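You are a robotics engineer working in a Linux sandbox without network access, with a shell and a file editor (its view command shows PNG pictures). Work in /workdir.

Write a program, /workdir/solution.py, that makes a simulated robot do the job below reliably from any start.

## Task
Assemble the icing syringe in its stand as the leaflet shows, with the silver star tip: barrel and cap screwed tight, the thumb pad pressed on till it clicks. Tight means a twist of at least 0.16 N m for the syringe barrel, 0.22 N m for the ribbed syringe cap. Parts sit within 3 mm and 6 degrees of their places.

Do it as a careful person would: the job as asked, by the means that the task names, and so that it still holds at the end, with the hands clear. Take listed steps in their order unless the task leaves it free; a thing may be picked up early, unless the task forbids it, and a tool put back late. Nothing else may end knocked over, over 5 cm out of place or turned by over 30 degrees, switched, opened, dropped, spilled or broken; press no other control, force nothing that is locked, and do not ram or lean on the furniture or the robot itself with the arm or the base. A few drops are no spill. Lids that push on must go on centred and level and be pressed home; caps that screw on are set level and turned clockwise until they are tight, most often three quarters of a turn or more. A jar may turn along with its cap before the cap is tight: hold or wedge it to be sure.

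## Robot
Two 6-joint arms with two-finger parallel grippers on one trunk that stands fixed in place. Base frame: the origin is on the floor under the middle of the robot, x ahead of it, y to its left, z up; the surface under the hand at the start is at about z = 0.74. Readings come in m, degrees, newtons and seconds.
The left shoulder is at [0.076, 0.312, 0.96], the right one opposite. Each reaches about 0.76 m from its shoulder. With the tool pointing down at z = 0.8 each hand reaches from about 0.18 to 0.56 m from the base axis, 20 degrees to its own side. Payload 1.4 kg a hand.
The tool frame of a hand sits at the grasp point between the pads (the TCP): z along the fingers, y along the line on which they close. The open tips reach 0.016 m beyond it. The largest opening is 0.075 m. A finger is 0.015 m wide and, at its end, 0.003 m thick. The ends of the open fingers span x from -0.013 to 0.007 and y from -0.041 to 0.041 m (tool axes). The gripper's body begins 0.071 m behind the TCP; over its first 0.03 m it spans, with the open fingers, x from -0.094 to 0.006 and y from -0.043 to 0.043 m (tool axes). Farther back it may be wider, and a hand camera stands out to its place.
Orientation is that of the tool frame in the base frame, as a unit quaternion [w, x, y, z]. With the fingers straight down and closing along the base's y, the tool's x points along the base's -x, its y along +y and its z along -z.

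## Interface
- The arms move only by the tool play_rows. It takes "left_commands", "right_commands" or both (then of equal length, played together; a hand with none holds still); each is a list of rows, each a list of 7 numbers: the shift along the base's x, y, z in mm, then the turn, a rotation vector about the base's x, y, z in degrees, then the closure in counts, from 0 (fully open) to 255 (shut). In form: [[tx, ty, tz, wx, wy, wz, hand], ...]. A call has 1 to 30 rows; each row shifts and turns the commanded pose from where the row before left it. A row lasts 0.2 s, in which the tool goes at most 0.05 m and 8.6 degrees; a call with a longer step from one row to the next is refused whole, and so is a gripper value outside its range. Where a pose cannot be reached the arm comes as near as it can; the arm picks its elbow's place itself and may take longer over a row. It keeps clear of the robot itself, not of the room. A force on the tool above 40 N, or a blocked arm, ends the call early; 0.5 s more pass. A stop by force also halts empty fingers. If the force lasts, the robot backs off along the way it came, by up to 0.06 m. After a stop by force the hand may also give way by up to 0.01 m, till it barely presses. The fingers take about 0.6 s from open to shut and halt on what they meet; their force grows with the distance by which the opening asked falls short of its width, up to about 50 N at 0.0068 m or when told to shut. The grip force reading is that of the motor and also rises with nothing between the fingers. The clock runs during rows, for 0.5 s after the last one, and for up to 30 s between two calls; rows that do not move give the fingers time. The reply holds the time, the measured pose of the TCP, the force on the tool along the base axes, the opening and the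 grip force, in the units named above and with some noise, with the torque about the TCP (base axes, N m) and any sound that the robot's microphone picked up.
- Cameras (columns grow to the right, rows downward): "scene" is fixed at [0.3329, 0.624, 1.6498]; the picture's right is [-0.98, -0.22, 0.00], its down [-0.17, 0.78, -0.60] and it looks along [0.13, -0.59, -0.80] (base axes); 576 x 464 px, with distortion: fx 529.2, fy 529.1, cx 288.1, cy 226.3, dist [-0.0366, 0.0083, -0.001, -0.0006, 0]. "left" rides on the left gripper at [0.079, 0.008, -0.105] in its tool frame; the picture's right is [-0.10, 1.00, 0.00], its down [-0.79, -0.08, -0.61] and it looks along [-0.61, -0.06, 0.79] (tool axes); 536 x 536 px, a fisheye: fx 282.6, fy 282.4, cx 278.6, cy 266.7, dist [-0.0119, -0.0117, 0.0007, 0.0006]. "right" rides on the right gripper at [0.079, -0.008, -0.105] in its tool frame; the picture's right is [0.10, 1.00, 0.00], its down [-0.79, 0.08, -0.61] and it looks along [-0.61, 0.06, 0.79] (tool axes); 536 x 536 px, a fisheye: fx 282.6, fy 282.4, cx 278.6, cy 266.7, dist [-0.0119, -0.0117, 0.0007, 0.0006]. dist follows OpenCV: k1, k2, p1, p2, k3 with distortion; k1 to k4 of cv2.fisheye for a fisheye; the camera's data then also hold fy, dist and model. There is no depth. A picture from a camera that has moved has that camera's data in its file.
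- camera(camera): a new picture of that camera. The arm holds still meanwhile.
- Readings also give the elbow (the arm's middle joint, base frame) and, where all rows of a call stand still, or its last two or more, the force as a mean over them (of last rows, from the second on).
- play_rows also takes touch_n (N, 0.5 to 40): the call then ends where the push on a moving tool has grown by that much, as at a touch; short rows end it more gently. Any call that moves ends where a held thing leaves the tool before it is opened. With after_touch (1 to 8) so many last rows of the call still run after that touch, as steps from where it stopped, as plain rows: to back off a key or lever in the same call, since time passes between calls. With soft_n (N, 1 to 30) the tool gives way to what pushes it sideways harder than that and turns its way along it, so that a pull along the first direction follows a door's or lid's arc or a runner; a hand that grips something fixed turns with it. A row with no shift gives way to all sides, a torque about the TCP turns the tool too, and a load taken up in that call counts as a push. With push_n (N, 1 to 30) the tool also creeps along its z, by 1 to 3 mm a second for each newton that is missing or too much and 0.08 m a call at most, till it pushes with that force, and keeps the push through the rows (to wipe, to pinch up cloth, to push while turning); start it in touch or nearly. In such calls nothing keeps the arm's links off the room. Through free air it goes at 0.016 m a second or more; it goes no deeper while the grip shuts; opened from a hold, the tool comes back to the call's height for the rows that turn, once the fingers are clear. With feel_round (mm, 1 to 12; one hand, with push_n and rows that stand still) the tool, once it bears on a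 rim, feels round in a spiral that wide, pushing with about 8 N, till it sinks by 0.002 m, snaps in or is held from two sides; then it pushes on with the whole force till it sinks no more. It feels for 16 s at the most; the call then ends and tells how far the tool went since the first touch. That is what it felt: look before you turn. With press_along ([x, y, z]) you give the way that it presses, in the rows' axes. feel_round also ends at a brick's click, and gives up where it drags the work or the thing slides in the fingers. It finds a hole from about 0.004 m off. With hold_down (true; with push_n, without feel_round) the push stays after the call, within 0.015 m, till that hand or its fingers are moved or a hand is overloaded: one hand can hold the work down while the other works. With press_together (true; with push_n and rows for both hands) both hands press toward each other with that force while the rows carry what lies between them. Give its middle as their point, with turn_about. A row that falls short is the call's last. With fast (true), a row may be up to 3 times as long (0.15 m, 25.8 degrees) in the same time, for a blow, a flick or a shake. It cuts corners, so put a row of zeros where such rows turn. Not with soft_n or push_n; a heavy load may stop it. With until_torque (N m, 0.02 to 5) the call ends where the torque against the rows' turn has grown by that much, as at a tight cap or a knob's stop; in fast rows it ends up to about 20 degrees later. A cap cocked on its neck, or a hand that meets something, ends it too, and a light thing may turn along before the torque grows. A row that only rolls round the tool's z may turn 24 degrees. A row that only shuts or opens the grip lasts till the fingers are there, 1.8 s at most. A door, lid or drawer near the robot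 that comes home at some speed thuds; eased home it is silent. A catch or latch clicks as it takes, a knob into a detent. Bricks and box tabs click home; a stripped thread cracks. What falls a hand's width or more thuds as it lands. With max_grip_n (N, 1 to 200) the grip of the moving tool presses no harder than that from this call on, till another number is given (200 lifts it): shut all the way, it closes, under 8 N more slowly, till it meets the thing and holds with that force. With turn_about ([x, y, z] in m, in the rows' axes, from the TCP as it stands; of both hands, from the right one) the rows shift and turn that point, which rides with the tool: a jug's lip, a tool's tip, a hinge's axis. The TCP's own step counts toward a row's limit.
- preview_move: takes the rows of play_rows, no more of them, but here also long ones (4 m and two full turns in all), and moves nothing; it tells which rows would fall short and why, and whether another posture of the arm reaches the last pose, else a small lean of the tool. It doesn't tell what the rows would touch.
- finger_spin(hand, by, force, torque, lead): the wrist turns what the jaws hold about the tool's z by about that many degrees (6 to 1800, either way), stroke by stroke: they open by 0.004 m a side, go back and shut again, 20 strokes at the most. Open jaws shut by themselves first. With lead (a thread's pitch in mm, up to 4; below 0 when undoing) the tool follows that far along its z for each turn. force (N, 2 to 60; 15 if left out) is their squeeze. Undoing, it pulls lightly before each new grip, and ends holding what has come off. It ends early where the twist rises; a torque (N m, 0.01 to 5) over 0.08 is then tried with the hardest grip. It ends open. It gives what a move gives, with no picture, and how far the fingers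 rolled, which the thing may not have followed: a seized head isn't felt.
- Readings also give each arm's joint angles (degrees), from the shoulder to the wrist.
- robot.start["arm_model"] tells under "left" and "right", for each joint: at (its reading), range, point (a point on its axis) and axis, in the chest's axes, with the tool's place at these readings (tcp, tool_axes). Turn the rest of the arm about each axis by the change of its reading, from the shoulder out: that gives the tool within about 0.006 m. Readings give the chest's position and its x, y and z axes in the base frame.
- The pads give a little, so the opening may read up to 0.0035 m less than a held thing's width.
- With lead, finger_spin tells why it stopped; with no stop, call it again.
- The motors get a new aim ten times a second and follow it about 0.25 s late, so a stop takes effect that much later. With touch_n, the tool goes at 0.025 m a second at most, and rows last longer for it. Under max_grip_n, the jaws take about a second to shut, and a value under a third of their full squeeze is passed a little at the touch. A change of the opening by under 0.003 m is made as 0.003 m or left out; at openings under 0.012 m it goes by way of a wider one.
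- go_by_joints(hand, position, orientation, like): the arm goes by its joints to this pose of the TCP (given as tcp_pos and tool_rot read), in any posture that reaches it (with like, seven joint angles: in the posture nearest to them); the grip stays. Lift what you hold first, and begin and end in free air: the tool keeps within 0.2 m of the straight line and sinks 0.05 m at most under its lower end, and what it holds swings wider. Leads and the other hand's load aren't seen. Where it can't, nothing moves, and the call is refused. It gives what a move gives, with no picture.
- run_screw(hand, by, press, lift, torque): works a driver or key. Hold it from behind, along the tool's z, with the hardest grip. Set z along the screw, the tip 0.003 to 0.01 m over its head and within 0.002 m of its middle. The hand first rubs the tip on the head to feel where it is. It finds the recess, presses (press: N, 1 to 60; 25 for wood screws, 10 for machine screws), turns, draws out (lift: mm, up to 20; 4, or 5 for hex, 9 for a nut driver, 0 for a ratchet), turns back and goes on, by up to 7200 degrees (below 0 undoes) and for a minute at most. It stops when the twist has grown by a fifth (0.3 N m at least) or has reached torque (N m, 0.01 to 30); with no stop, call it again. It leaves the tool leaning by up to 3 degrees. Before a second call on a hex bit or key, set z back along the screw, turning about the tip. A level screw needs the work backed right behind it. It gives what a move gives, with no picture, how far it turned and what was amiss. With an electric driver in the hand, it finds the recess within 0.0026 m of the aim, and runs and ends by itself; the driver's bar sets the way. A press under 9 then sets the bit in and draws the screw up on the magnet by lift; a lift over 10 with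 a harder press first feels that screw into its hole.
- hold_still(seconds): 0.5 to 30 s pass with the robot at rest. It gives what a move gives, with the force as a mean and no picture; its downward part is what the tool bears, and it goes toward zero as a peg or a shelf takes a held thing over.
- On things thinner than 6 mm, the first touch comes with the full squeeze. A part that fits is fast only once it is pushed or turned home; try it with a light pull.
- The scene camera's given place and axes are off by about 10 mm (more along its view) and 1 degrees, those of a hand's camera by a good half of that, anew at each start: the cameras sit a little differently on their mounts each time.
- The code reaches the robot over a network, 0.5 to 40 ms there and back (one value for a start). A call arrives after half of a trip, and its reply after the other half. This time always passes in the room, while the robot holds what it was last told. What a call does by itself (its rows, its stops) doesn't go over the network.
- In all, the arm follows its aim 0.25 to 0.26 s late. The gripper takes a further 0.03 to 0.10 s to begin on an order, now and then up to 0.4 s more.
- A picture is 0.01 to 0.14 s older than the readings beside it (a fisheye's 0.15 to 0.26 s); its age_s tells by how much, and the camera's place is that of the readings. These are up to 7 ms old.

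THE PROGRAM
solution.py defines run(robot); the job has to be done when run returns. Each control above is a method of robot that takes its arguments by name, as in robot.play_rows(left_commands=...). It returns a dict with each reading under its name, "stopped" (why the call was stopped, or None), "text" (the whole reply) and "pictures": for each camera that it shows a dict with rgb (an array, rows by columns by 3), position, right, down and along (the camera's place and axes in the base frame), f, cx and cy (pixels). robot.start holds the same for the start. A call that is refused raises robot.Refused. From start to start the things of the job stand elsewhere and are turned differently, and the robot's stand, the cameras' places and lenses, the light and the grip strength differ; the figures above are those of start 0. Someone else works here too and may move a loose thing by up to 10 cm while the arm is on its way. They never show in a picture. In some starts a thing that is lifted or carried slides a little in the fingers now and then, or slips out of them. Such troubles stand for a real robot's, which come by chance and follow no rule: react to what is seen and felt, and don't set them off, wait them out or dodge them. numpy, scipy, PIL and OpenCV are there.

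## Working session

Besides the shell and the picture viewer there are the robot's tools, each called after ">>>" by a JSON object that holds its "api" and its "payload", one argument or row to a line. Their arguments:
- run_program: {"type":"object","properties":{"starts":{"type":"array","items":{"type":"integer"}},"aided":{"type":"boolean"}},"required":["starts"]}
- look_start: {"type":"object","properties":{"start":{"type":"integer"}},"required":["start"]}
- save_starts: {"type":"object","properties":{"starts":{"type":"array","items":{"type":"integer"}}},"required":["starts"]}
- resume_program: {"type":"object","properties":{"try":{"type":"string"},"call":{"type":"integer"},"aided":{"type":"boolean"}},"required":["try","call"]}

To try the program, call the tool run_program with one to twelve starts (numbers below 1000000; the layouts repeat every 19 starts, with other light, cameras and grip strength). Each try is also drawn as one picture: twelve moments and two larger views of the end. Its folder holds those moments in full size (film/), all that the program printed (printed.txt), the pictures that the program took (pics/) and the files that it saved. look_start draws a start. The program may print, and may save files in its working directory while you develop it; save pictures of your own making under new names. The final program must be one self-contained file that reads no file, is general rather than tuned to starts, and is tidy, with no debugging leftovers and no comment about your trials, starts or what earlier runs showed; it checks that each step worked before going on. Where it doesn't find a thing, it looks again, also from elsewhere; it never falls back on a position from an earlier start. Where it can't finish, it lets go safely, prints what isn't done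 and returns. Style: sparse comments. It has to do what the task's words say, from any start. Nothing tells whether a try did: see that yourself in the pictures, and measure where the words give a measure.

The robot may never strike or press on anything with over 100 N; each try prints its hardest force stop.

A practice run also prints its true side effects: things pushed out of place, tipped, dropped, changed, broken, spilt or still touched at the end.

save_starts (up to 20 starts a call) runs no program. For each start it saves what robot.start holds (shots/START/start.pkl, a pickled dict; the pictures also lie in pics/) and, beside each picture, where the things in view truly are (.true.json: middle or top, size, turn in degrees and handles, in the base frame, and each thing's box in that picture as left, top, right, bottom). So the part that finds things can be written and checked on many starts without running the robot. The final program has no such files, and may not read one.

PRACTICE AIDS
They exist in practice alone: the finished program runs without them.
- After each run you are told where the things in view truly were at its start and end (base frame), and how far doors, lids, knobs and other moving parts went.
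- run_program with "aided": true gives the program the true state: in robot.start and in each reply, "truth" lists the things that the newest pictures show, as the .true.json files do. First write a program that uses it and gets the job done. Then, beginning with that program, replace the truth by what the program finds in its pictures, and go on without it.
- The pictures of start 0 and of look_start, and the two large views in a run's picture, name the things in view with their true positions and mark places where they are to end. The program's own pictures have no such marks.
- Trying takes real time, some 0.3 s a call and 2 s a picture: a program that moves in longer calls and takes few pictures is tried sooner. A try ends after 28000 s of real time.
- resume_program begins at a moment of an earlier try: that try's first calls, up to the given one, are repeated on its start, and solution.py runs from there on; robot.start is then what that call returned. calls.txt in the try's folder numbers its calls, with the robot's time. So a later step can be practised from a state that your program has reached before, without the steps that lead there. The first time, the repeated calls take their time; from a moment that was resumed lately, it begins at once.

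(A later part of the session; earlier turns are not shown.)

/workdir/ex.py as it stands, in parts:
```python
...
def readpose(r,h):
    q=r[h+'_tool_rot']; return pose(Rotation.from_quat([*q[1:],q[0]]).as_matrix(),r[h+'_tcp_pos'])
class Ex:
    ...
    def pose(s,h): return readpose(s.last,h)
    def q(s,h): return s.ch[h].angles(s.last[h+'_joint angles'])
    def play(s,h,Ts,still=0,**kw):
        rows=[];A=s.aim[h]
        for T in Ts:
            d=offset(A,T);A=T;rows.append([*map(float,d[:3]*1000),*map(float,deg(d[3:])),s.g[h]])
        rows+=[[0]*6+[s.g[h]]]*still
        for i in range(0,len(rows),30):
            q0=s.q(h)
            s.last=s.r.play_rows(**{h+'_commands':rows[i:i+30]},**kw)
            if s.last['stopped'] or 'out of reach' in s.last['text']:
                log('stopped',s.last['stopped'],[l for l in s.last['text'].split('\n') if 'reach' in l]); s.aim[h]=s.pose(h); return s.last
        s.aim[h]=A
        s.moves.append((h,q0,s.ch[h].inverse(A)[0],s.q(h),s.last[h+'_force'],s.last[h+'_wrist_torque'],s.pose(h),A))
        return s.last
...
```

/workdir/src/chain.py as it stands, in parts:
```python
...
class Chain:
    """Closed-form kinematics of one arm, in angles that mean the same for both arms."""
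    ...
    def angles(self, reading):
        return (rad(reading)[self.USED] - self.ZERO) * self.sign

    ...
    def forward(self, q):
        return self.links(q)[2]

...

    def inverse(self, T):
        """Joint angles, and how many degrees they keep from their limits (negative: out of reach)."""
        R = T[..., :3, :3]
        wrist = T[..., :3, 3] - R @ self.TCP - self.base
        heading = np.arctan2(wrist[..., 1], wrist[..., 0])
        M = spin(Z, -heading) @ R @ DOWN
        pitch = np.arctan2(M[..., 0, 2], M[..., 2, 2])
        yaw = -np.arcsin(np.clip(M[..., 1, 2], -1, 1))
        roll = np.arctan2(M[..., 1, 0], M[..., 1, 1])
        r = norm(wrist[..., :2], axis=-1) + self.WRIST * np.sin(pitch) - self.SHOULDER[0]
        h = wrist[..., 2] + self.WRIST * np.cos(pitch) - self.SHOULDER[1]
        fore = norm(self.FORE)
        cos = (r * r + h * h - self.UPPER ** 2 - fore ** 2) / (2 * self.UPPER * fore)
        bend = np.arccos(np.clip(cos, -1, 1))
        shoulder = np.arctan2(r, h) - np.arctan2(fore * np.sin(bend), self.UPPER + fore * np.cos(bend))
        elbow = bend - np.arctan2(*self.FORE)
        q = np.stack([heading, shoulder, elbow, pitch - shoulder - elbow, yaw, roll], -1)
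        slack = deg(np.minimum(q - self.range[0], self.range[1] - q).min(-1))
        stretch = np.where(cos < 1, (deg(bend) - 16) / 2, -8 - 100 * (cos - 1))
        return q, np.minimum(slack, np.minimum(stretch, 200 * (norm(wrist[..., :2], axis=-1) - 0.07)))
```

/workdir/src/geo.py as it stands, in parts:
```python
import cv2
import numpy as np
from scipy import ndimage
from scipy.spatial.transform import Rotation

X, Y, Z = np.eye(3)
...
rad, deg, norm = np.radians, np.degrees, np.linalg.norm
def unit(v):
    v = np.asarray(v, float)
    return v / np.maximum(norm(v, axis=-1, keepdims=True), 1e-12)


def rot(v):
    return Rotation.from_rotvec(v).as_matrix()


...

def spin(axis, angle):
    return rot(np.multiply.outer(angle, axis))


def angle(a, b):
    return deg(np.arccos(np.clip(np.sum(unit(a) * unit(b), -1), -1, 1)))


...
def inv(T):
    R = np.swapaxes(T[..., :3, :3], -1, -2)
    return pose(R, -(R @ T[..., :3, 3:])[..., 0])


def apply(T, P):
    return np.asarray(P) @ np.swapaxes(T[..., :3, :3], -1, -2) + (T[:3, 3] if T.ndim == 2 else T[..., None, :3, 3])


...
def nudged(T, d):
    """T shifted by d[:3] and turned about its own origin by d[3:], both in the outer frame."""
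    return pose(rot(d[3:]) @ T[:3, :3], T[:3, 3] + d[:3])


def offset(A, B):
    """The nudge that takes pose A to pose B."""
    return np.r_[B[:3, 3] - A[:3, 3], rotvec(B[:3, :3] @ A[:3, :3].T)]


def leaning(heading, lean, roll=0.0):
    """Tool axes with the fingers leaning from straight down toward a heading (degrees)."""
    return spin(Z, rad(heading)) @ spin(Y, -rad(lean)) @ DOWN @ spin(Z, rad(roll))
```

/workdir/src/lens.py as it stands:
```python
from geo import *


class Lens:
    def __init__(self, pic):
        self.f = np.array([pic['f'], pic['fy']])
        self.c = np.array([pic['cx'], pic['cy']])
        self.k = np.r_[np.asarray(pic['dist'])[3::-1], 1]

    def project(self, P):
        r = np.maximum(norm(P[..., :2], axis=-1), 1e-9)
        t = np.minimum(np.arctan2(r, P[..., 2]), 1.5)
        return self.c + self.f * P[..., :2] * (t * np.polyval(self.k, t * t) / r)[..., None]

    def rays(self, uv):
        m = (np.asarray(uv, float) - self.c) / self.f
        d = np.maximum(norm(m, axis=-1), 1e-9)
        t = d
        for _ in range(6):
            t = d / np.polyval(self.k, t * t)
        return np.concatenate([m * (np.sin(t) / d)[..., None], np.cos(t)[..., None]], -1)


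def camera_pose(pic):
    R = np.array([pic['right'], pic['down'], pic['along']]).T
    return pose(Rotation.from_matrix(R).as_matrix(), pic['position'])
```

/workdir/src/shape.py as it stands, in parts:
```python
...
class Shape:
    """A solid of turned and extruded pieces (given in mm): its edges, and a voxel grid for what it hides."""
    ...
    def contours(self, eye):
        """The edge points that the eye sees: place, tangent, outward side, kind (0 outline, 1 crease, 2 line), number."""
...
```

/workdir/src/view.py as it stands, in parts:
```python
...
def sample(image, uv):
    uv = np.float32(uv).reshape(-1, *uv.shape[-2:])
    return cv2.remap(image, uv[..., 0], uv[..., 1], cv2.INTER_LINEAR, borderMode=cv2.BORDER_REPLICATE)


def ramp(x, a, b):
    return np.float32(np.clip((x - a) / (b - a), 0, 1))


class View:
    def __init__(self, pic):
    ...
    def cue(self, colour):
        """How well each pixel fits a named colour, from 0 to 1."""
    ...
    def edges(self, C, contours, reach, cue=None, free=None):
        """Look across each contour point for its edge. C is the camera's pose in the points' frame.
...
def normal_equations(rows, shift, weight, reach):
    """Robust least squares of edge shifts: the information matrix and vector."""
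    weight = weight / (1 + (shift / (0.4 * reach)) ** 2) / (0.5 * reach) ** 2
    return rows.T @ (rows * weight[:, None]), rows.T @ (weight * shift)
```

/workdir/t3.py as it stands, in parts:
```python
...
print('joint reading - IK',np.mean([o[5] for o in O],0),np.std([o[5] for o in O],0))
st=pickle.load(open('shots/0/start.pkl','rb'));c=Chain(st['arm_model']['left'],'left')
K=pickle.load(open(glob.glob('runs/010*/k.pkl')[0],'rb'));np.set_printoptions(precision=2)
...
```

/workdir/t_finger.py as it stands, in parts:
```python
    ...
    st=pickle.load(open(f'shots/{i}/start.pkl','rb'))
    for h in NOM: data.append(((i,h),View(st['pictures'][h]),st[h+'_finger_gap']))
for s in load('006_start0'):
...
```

View /workdir/v/a.png

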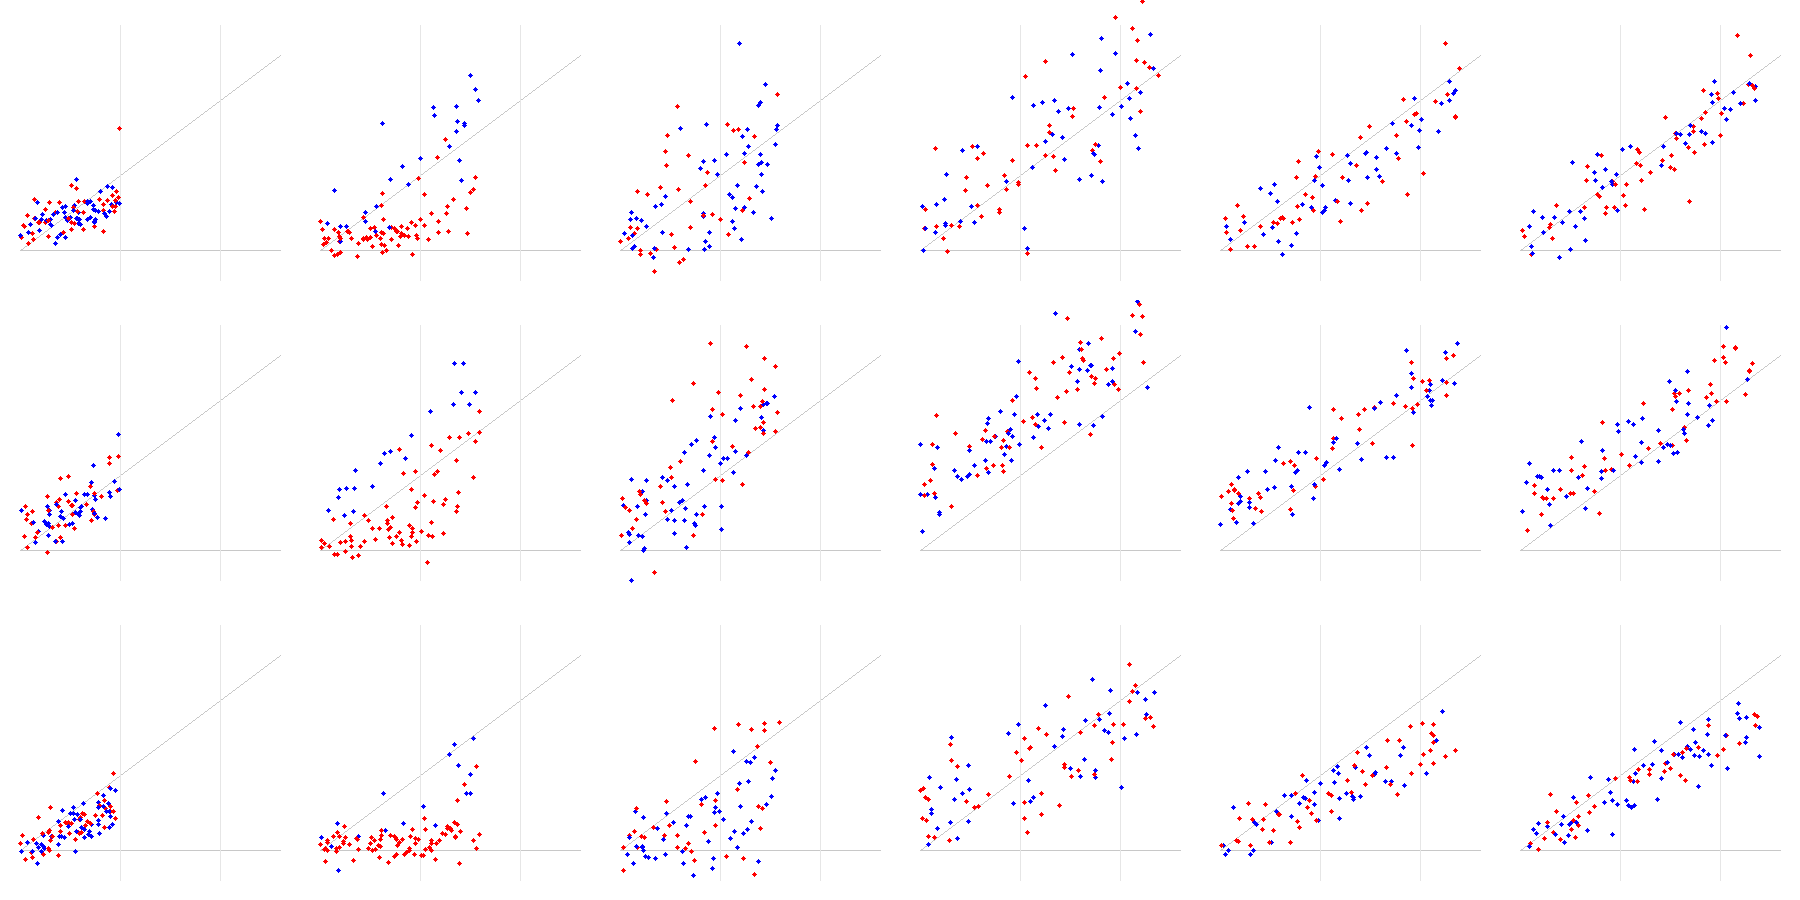

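```bash
cd /workdir
grep -c . runs/010_start0/log.txt; cat runs/010_start0/log.txt | head -5
python3 - <<'EOF'
s=open('src/geo.py').read()
s=s.replace('''def spin(axis, angle):
    return rot(np.multiply.outer(angle, axis))
''','''def spin(axis, angle):
    K, a = np.cross(np.eye(3), axis), np.asarray(angle)[..., None, None]
    return np.eye(3) + np.sin(a) * K + (1 - np.cos(a)) * (K @ K)
''')
s=s.replace("import cv2\n","import cv2\n").replace("from scipy import ndimage\n","from scipy import ndimage\nfrom scipy.linalg import block_diag\n")
s+='''

def twists(R, p):
    """Shifts along the axes R and turns about them at p, as motions of the whole space."""
    return np.block([[R, np.cross(p, R.T).T], [np.zeros((3, 3)), R]])


def ramp(x, a, b):
    return np.float32(np.clip((x - a) / (b - a), 0, 1))


def spread(mm, degrees):
    """Standard deviations of a pose."""
    return np.r_[np.ones(3) * mm / 1000, np.ones(3) * rad(degrees)]
'''
open('src/geo.py','w').write(s)
s=open('src/view.py').read()
s=s.replace('''def ramp(x, a, b):
    return np.float32(np.clip((x - a) / (b - a), 0, 1))


''','')
open('src/view.py','w').write(s)
s=open('src/chain.py').read()
s=s.replace("def inverse(self, T):","def inverse(self, T, error=0):")
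s=s.replace("yaw, roll], -1)\n","yaw, roll], -1) - error\n")
open('src/chain.py','w').write(s)
EOF
cat > src/parts.py <<'EOF'
from shape import *

TABLE, BOARD = 0.74, 0.75


def polygon(r, n, start=0.0):
    return [(r * np.cos(a), r * np.sin(a)) for a in start + np.arange(n) * 2 * np.pi / n]


def hexagon(flats):
    return polygon(flats / np.sqrt(3), 6, np.pi / 6)


def rectangle(x0, x1, y0, y1):
    return [(x0, y0), (x1, y0), (x1, y1), (x0, y1)]


def wings(r, w, reach):
    a = np.arcsin(w / r)
    half = [(reach - w + w * np.cos(t), w * np.sin(t)) for t in np.linspace(-np.pi / 2, np.pi / 2, 13)]
    half += [(r * np.cos(t), r * np.sin(t)) for t in np.linspace(a, np.pi - a, 25)]
    return half + [(-x, -y) for x, y in half]


def shapes():
    posts = [([(0, 11), (3.7, 11), (3.7, 54), (0, 54)], p) for p in polygon(26.2, 6)]
    return {
        'table': Shape(prisms=[(rectangle(-322, 490, -681, 681), -40, -10)], step=15, voxel=5),
        'board': Shape(prisms=[(rectangle(-69.2, 69.2, -399.2, 399.2), -10, 0)], step=6, voxel=2),
        'block': Shape(prisms=[(rectangle(-20.1, 20.1, 162.2, 255.4), 0, 36)], step=2.5, voxel=1),
        'plain tip': Shape([([(0, 36), (9, 36), (9, 48), (12, 48), (12, 57), (8.5, 57), (8.5, 40), (0, 40)], (0, 237))]),
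        'stand': Shape([([(0, 0), (60, 0), (60, 14.5), (0, 14.5)],),
                        ([(13.8, 52), (32.1, 52), (32.1, 64), (18, 64), (18, 56), (13.8, 56)],)] + posts,
                       cuts=[(hexagon(40.5), 56, 64.01)], step=2),
        'nose': Shape([([(9.3, 0), (13, 0), (13, 18), (16.7, 18), (16.7, 29.9), (9.3, 29.9)],)],
                      [(hexagon(40), 0, 19.7)], [(polygon(9.6, 24), -1, 19.9)]),
        'tip': Shape([([(0, 0), (5.4, 0), (9.2, 35), (9.2, 44.1), (12, 44.1), (12, 53), (8.5, 53), (7, 20), (0, 20)],)]),
        'barrel': Shape([([(0, 0), (22, 0), (22, 92.3), (19.4, 92.3), (19.4, 112), (0, 112)],)],
                        lines=[(22, 25.4 + 14.06 * i) for i in range(5)], clear=True),
        'roll': Shape([([(0, 0), (13.4, 0), (16, 4), (16, 58), (13.4, 62), (0, 62)],)]),
        'plunger': Shape([([(0, 0), (14.5, 0), (16.5, 3), (16.5, 8.9), (6, 8.9), (6, 76), (3.9, 76), (3.9, 82),
                            (2.8, 84), (0, 84)],)]),
        'grip': Shape(prisms=[(wings(25.5, 9.2, 53), 0, 9)], cuts=[(polygon(19.6, 60), 0, 9)]),
        'cap': Shape([([(20, 0), (24.5, 0), (24.5, 17), (6.2, 17), (6.2, 15), (20, 15)],)]),
        'pad': Shape([([(4.4, 0), (8.8, 0), (8.8, 6), (16, 10.2), (16, 19.9), (0, 19.9), (0, 10), (4.4, 10)],)], step=1.2)}


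COLOURS = {'table': 'wood', 'board': 'blue', 'block': 'white', 'nose': 'pink', 'roll': 'green', 'plunger': 'white',
           'grip': 'pink', 'cap': 'white', 'pad': 'pink'}
EOF
cat > src/hand.py <<'EOF'
from view import *

OPEN = 0.075
MOUNTS = {'left': pose(rot(rad([-28.45, -31.3, 91.75])), [0.079, 0.0078, -0.1047]),
          'right': pose(rot(rad([-30.6, -27.7, 81.1])), [0.079, -0.0078, -0.1042])}
FINGER = np.array([[-43.5, 0, -40.4], [-17.8, 0, -0.7], [-4.2, 0, 15.1], [6.5, 0, 14.75], [6.9, 2.45, 14.5],
                   [7.1, 7.15, -12.5], [7.3, 22.8, -50.7]]) / 1000


def both_fingers(P, gap):
    P = P + [0, gap / 2, 0]
    return np.r_[P, P * [1, -1, 1]]


def hand_corners(gap):
    finger = np.array([[7, 0, 16], [7, 3, 16], [-6, 0, 16], [-6, 3, 16], [-18, 0, 0], [-18, 5, 0], [7, 24, -50],
                       [-55, 0, -33], [-55, 15, -33], [-94, 0, -48], [-94, 24, -50]]) / 1000
    a = np.arange(12) * np.pi / 6
    rings = [np.c_[r * np.cos(a) + x, r * np.sin(a), z + 0 * a] for x, r, z in
             ((-44, 51, -61), (-44, 35, -120), (-44, 35, -175), (82, 18, -108), (82, 18, -136))]
    return np.r_[both_fingers(finger, gap), np.concatenate(rings) / 1000]


def hand_distance(P, gap, camera=True):
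    """Roughly how far points in the tool's frame are from the hand."""
    x, y, z = np.moveaxis(np.float32(P) * 1000, -1, 0)
    y, r = abs(y) - gap * 500, np.hypot(x + 44, y)
    outer = np.minimum(y - 5.2 + 0.17 * z, 0.92 * (y - 2 + 0.42 * z))
    back = np.minimum(0.7 * (z - x - 20), 0.36 * (2.6 * z - x + 28))
    finger = np.maximum.reduce([-y, outer, y - 25, x - 7, back, -94 - x, z - 16, -70 - z])
    body = np.minimum(np.maximum.reduce([r - 51, z + 61, -101 - z]), np.maximum.reduce([r - 35, z + 70, -200 - z]))
    d = np.minimum(finger, body)
    if camera:
        d = np.minimum(d, norm(np.float32(P) * 1000 - np.float32([82, 0, -122]), axis=-1) - 20)
    return d / 1000


def hand_hides(P, eye, gap):
    """Which points the hand hides from another camera; all in the tool's frame."""
    d, t = unit(eye - P), np.full(len(P), 0.002)
    hidden = np.zeros(len(P), bool)
    for _ in range(14):
        step = hand_distance(P + t[:, None] * d, gap)
        hidden |= step < 0.0008
        t = np.minimum(t + np.maximum(step, 0.003), norm(eye - P, axis=1))
    return hidden


def hand_mask(view, mount, gap):
    """Where the picture shows the hand that carries its camera."""
    end = [[-45, 0, -40], [-18, 0, -0.7], [-4, 0, 15], [7, 0, 15], [7, 2.5, 15], [7, 7.2, -12.5], [7, 0, -12.5]]
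    root = [[7, 7.2, -12.5], [7, 0, -12.5], [-45, 0, -40], [7.5, 24, -50], [8, 25, -72], [8, 0, -72], [-60, 0, -72],
            [-60, 25, -72]]
    mask, t = np.zeros(view.free.shape, np.uint8), np.linspace(0, 1, 5)[:, None, None, None]
    for piece in (end, root):
        for P in np.split(both_fingers(np.array(piece) / 1000, gap), 2):
            P = (P * t + P[:, None] * (1 - t)).reshape(-1, 3)
            cv2.fillConvexPoly(mask, cv2.convexHull(np.int32(view.lens.project(apply(inv(mount), P)))), 1)
    uv = view.lens.project(apply(inv(mount), [[0.008, y, -0.062] for y in np.linspace(-0.062, 0.062, 15)]))
    cv2.fillPoly(mask, [np.int32(np.r_[uv, [[uv[-1, 0], 600], [uv[0, 0], 600]]])], 1)
    return cv2.dilate(mask, np.ones((5, 5), np.uint8))


def fit_mount(views, side):
    """The camera's true place on the hand, from the outline of the open fingers."""
    sides = np.array([[0, -1, 0], [0, -1, 0], [0, -1, 1], [0, 0, 1], [0, 1, 0], [0, 1, 0]], float)
    P, tangent, out = [], [], []
    for a, b, facing in zip(FINGER, FINGER[1:], sides):
        n = max(2, int(norm(b - a) / 0.0015))
        P += list(a + np.outer((np.arange(n) + 0.5) / n, b - a))
        tangent, out = tangent + [unit(b - a)] * n, out + [facing] * n
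    outline = [both_fingers(np.array(P), OPEN), both_fingers(np.array(tangent), 0), both_fingers(np.array(out), 0),
               np.zeros(2 * len(P), int)]
    x, sigma = np.zeros(6), spread(5, 0.4)
    for reach in (25, 25, 20, 12, 8, 6, 4, 3, 2, 2, 2):
        C, H, g = nudged(MOUNTS[side], x), np.diag(sigma ** -2), -x / sigma ** 2
        for view in views:
            P, gain, shift, weight = view.edges(C, outline, reach, ramp(view.image.max(2), 85, 55))
            h, b = normal_equations(-np.c_[gain, np.cross(P - C[:3, 3], gain)], shift, weight, reach)
            H, g = H + h, g + b
        x += np.linalg.solve(H, g)
    return nudged(MOUNTS[side], x)
EOF
cat > src/belief.py <<'EOF'
from parts import *
from hand import *


class Belief:
    """One Gaussian over the errors of the arms and the poses of the things."""

    def __init__(self):
        self.x, self.P = np.zeros(0), np.zeros((0, 0))

    def claim(self, sigma):
        self.x, self.P = np.r_[self.x, 0 * sigma], block_diag(self.P, np.diag(sigma ** 2))
        return slice(len(self.x) - len(sigma), len(self.x))

    def fade(self, slot, keep, sigma):
        self.x[slot] *= keep
        self.P[slot] *= np.reshape(keep, (-1, 1))
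        self.P[:, slot] *= keep
        self.P[slot, slot] += np.diag(sigma ** 2)


class Thing:
    def __init__(self, name, shape, belief):
        self.name, self.shape, self.belief = name, shape, belief
        self.colour = COLOURS.get(name)
        self.middle = shape.box.mean(0)
        self.size = norm(shape.skin - self.middle, axis=1).max()
        self.height = shape.box[1, 2]
        self.slot = belief.claim(np.zeros(6))
        self.base = self.parent = None
        self.fixed = False

    @property
    def known(self):
        return self.base is not None

    def put(self, T, sigma, parent=None):
        """Set the pose, given in the room's frame. The thing then rides on its parent, a thing or an arm."""
        self.parent = parent
        self.base = (T if parent is None else inv(parent.pose) @ T) @ pose(p=self.middle)
        self.belief.fade(self.slot, 0, sigma)

    def loosen(self, sigma):
        self.belief.fade(self.slot, 1, sigma)

    @property
    def pose(self):
        T = nudged(self.base, self.belief.x[self.slot]) @ pose(p=-self.middle)
        return T if self.parent is None else self.parent.pose @ T

    @property
    def centre(self):
        return apply(self.pose, self.middle)

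    def jacobian(self):
        J = np.zeros((6, len(self.belief.x))) if self.parent is None else self.parent.jacobian()
        J[:, self.slot] = twists(np.eye(3) if self.parent is None else self.parent.pose[:3, :3], self.centre)
        return J


class Sighting:
    """The edges of one solid in one picture."""

    def __init__(self, view, thing, screens=()):
        self.view, self.thing, self.screens = view, thing, screens
        self.eye, self.reach, self.score, self.count = None, 40.0, 0.0, 0.0

    def outline(self, T, C):
        """The contour points in view, found anew when the viewpoint has changed."""
        C = inv(T) @ C
        if self.eye is None or angle(C[:3, 3] - self.thing.middle, self.eye - self.thing.middle) > 0.7:
            self.eye, shape = C[:3, 3], self.thing.shape
            points = shape.contours(self.eye)
            uv = self.view.lens.project(apply(inv(C), points[0]))
            keep = np.zeros(len(uv), bool) if not len(uv) else sample(self.view.free, uv)[0] > 0.5
            if self.thing.name == 'table':
                keep &= points[3] == 0
            for hides in self.screens:
                if keep.any():
                    keep[keep] = ~hides(apply(T, points[0][keep]), apply(T, self.eye))
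            self.points = [v[keep] for v in points]
            self.weight = np.minimum(1, 0.11 * shape.step / norm(self.points[0] - self.eye, axis=1))
            self.count = self.weight.sum()
        return self.points

    def measure(self, T, C, reach):
        """What the edges say about the solid's motion, as information on a twist of the room's frame."""
        points = self.outline(T, C)
        if self.count < 4:
            self.score = 0.0
            return np.zeros((6, 6)), np.zeros(6)
        P, gain, shift, merit = self.view.edges(inv(T) @ C, points, reach, self.view.cue(self.thing.colour))
        P, gain = apply(T, P), gain @ T[:3, :3].T
        self.rows = np.c_[gain, np.cross(P, gain)]
        plain = points[3] != 1
        self.score = np.average(np.minimum(merit / 0.3, 1) * np.exp(-shift ** 2), weights=self.weight * (plain + 0.3))
        weight = self.weight * merit * np.where(plain, 1, 0.6 if reach < 4 else 0.1)
        H, g = normal_equations(self.rows, shift, weight, reach)
        centre = apply(T, self.thing.middle)
        A = twists(np.eye(3), centre) * spread(0.7 * norm(centre - C[:3, 3]), 0.1)
        K = np.linalg.inv(np.eye(6) + H @ A @ A.T)
        return K @ H, K @ g


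def screen(thing):
    """A test for which points the thing hides from an eye."""
    back, shape = inv(thing.pose), thing.shape
    return lambda P, eye: shape.hides(apply(back, P), apply(back, eye))


def overlap(a, b, eye):
    near = [max(norm(t.centre - eye), t.size) for t in (a, b)]
    return angle(a.centre - eye, b.centre - eye) < deg(np.arcsin(a.size / near[0]) + np.arcsin(b.size / near[1]))


def absorb(belief, arm, sightings):
    """Update the belief from one picture. Things that do not show where they are expected are left out."""
    x0, P0 = belief.x.copy(), belief.P
    P, used = P0, list(sightings)
    for turn in range(14):
        C, moves = arm.pose @ arm.mount, arm.jacobian()
        H, g, before = np.zeros_like(P0), np.zeros_like(x0), belief.x
        for s in used:
            T, J = s.thing.pose, s.thing.jacobian() - moves
            if turn == 0:
                s.measure(T, C, 2)
            if s.count >= 4:
                doubt = np.sqrt(np.mean(np.sum(s.rows @ (J @ P @ J.T) * s.rows, 1)))
                s.reach = np.clip(2.5 * doubt, max(2, 0.6 * s.reach if turn else 3), s.reach)
                h, b = s.measure(T, C, s.reach)
                trust = 1 if s.thing.colour or s.reach < 6 else 0.3
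                H, g = H + trust * J.T @ h @ J, g + trust * J.T @ b
        P = np.linalg.solve(np.eye(len(x0)) + P0 @ H, P0)
        step = x0 + P @ (g + H @ (before - x0)) - before
        belief.x = before + step
        if all(s.reach == 2 for s in used if s.count >= 4):
            good = [s for s in used if s.score > 0.3]
            if len(good) == len(used) and step @ H @ step < 3:
                break
            used = good
    belief.P = (P + P.T) / 2
EOF
cat > src/arm.py <<'EOF'
from belief import *
from chain import *


class Arm:
    """One arm. Poses are true ones in the room's frame; joint angles are those that the motors read."""
    STIFFNESS = np.array([80, 80, 80, 12, 10, 10])
    LEAD = rad([[0.4, 1.45, 1.3, 1.0, 0.8, 0.8], [0.4, 1.25, 0.8, 1.0, 0.8, 0.8]])
    GRAIN = rad([0.12, 0.3, 0.2, 0.3, 0.2, 0.2])
    DRIFT = rad([0.15, 0.05, 0.05, 0.5, 0.5, 0.35])
    PIVOT = pose(p=[0.5, 0, 0.8])

    def __init__(self, robot, side, belief):
        self.robot, self.side, self.belief = robot, side, belief
        self.sign = 1 if side == 'left' else -1
        self.chain = Chain(robot.start['arm_model'][side], side)
        self.offsets = belief.claim(rad([0.5, 0.15, 0.15, 3, 1.5, 3]))
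        self.drift = belief.claim(self.DRIFT)
        self.footing = belief.claim(spread(np.array([10, 4, 3]), 0.5))
        self.mount, self.cast = MOUNTS[side], np.zeros(3, np.float32)
        self.lead, self.closure, self.held = self.LEAD.copy(), 0, None
        self.read(robot.start)
        self.aim, self.seen_at = self.chain.forward(self.q), self.q

    def read(self, reply):
        self.reply = reply
        q = self.chain.angles(reply[self.side + '_joint angles'])
        J = self.chain.jacobian(q)[:3]
        miss = reply[self.side + '_tcp_pos'] - self.chain.forward(q)[:3, 3]
        self.q = q + J.T @ np.linalg.solve(J @ J.T + 0.01 * np.eye(3), miss)
        self.gap = reply[self.side + '_finger_gap']
        self.force = np.array(reply[self.side + '_force'])

    def errors(self):
        x = self.belief.x
        return nudged(self.PIVOT, x[self.footing]) @ inv(self.PIVOT), x[self.offsets] + x[self.drift]

    def links(self, q):
        W, error = self.errors()
        points, axes, T = self.chain.links(q + error)
        return apply(W, points), axes @ W[:3, :3].T, W @ T

    def solve(self, T):
        W, error = self.errors()
        return self.chain.inverse(inv(W) @ T, error)

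    @property
    def pose(self):
        return self.links(self.q)[2]

    def jacobian(self):
        points, axes, _ = self.links(self.q)
        J = np.zeros((6, len(self.belief.x)))
        J[:, self.offsets] = J[:, self.drift] = np.c_[np.cross(points, axes), axes].T
        J[:, self.footing] = twists(np.eye(3), self.PIVOT[:3, 3])
        return J

    def motion_at(self, point, q=None):
        """How a point that rides with the hand shifts, and the hand turns, with each joint."""
        points, axes, _ = self.links(self.q if q is None else q)
        return np.c_[np.cross(axes, point - points), axes].T

    def picture(self):
        view = View(self.robot.camera(camera=self.side)['pictures'][self.side])
        way = norm(self.q - self.seen_at)
        keep = np.full(6, np.exp(-way ** 2 - 0.2 * way))
        keep[0] *= 0.5 if abs(self.q - self.seen_at)[0] > rad(0.1) else 0.97
        self.belief.fade(self.drift, keep, self.DRIFT * np.sqrt(1.01 - keep ** 2))
        self.seen_at = self.q
        return view

    def play(self, commands, **options):
        """Play joint commands, one a row. Tells whether they all ran."""
        rows, aims = [], [self.aim]
        for T in self.chain.forward(np.reshape(commands, (-1, 6))):
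            d = offset(aims[-1], T)
            n = int(max(norm(d[:3]) / 0.045, deg(norm(d[3:])) / 8)) + 1
            rows += [[*map(float, d[:3] * 1000 / n), *map(float, deg(d[3:]) / n), self.closure]] * n
            aims += [nudged(aims[-1], d * (i + 1) / n) for i in range(n)]
        for i in range(0, len(rows), 30):
            reply = self.robot.play_rows(**{self.side + '_commands': rows[i:i + 30]}, **options)
            self.read(reply)
            self.aim = aims[min(i + 30, len(rows))]
            if reply['stopped'] or 'out of reach' in reply['text']:
                self.aim = self.chain.forward(self.q)
                return False
        return True

    def bridged(self, path):
        """Commands that lead each moving joint by as much as its friction makes it trail."""
        path = np.reshape(path, (-1, 6))
        commands, anchor, way = [], self.q, np.zeros(6)
        for k, q in enumerate(path):
            ahead = path[min(k + 1, len(path) - 1)] - anchor
            moves = abs(ahead) > self.GRAIN / 2
            way, anchor = np.where(moves, np.sign(ahead), way), np.where(moves, q, anchor)
            commands.append(q + np.where(way > 0, self.lead[1], 0) - np.where(way < 0, self.lead[0], 0))
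        return np.array(commands), way

    def follow(self, path, load=0, learn=True):
        """Go through joint angles; load is a further lead for each row, which makes the hand push."""
        path, start = np.reshape(path, (-1, 6)), self.q
        commands, way = self.bridged(path)
        commands = commands + load
        done = self.play(np.r_[commands, commands[-1:]])
        if done and learn:
            trail = (commands[-1] - self.q) * way
            for j in np.flatnonzero(way):
                i = int(way[j] > 0)
                self.lead[i, j] += 0.7 * (np.clip(trail[j], *(self.LEAD[i, j] * np.array([0.5, 2.2]))) - self.lead[i, j])
        return done

    def line(self, goal, step=0.008, start=None):
        """Joint angles along a straight line to a pose, and their least slack."""
        start = self.pose if start is None else start
        d = offset(start, goal)
        n = int(max(norm(d[:3]) / step, norm(d[3:]) / step * 0.15)) + 1
        path, slack = self.solve(np.array([nudged(start, d * (i + 1) / n) for i in range(n)]))
        return path, slack.min()

    def sweep(self, goal, start=None):
        """Joint angles along an eased straight line of the joints."""
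        start = self.q if start is None else start
        n = int(np.max(deg(abs(goal - start)) / [3, 3, 3, 5, 5, 7])) + 2
        t = np.arange(1, n + 1) / n
        return start + np.outer(0.6 * t + 0.4 * (0.5 - 0.5 * np.cos(np.pi * t)), goal - start)

    def settle(self, goal, point=None, allow=spread(1.2, 1.0), tries=5):
        """Bring a point of the hand within the allowed error, moving only such joints as help."""
        point = goal[:3, 3] if point is None else point
        choices = (np.arange(1, 64)[:, None] >> np.arange(6)) & 1
        for _ in range(tries):
            here = apply(self.pose @ inv(goal), point)
            miss = np.r_[point - here, offset(self.pose, goal)[3:]] / allow
            if abs(miss).max() < 1:
                return True
            J = self.motion_at(here) / allow[:, None] * choices[:, None]
            Jt = np.swapaxes(J, 1, 2)
            steps = np.linalg.solve(Jt @ J + np.eye(6) / rad(3) ** 2, (Jt @ miss)[..., None])
            cost = np.sum(((J @ steps)[..., 0] - miss) ** 2, 1) + np.sum((J * self.GRAIN * 0.6) ** 2, (1, 2))
            cost += 1e3 * np.any((abs(steps[..., 0]) < 0.55 * self.GRAIN) & (choices > 0), 1)
            if cost.min() > 1e3 or not self.follow(self.q + steps[np.argmin(cost), :, 0]):
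                break
        return False

    def relax(self):
        return self.play(self.q + (self.LEAD[1] - self.LEAD[0]) / 2)

    def set_gap(self, gap, newtons=200):
        self.closure = int(np.clip(round((OPEN - gap) / OPEN * 255), 0, 255))
        self.read(self.robot.play_rows(**{self.side + '_commands': [[0] * 6 + [self.closure]]}, max_grip_n=newtons))
EOF
cat > solution.py <<'EOF'
import sys,pickle
sys.path[:0]=['/workdir/src']
from arm import *
def run(robot):
    b=Belief();out=[]
    for side in('left','right'):
        a=Arm(robot,side,b);home=a.q
        out.append((side,a.q,robot.start['pictures'][side]))
        for x,y,z,lean in((.47,.5,.93,12),(.48,.3,.93,12),(.47,.08,.93,12),(.33,.12,.94,0)):
            p=np.array([x,y*a.sign,z]);d=p-a.chain.base
            q,s=a.solve(pose(leaning(.5*deg(np.arctan2(d[1],d[0])),lean),p));assert s>1
            a.follow(a.sweep(q))
            out.append((side,a.q,robot.camera(camera=side)['pictures'][side]));print(deg(a.q-q).round(2))
        a.follow(a.sweep(home))
    pickle.dump((robot.start['arm_model'],out),open('survey.pkl','wb'))
EOF
```

```text
4
stopped stopped in row 6 (left hand): the force on the tool passed its limit at 44 N (the readings are from after the stop); the commanded pose is now the measured one []
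stopped stopped in row 5 (left hand): the force on the tool passed its limit at 40 N (the readings are from after the stop); the commanded pose is now the measured one []
stopped stopped in row 10 (left hand): the force on the tool passed its limit at 44 N (the readings are from after the stop); the commanded pose is now the measured one []
stopped stopped in row 3 (left hand): the force on the tool passed its limit at 46 N (the readings are from after the stop); the commanded pose is now the measured one []
```

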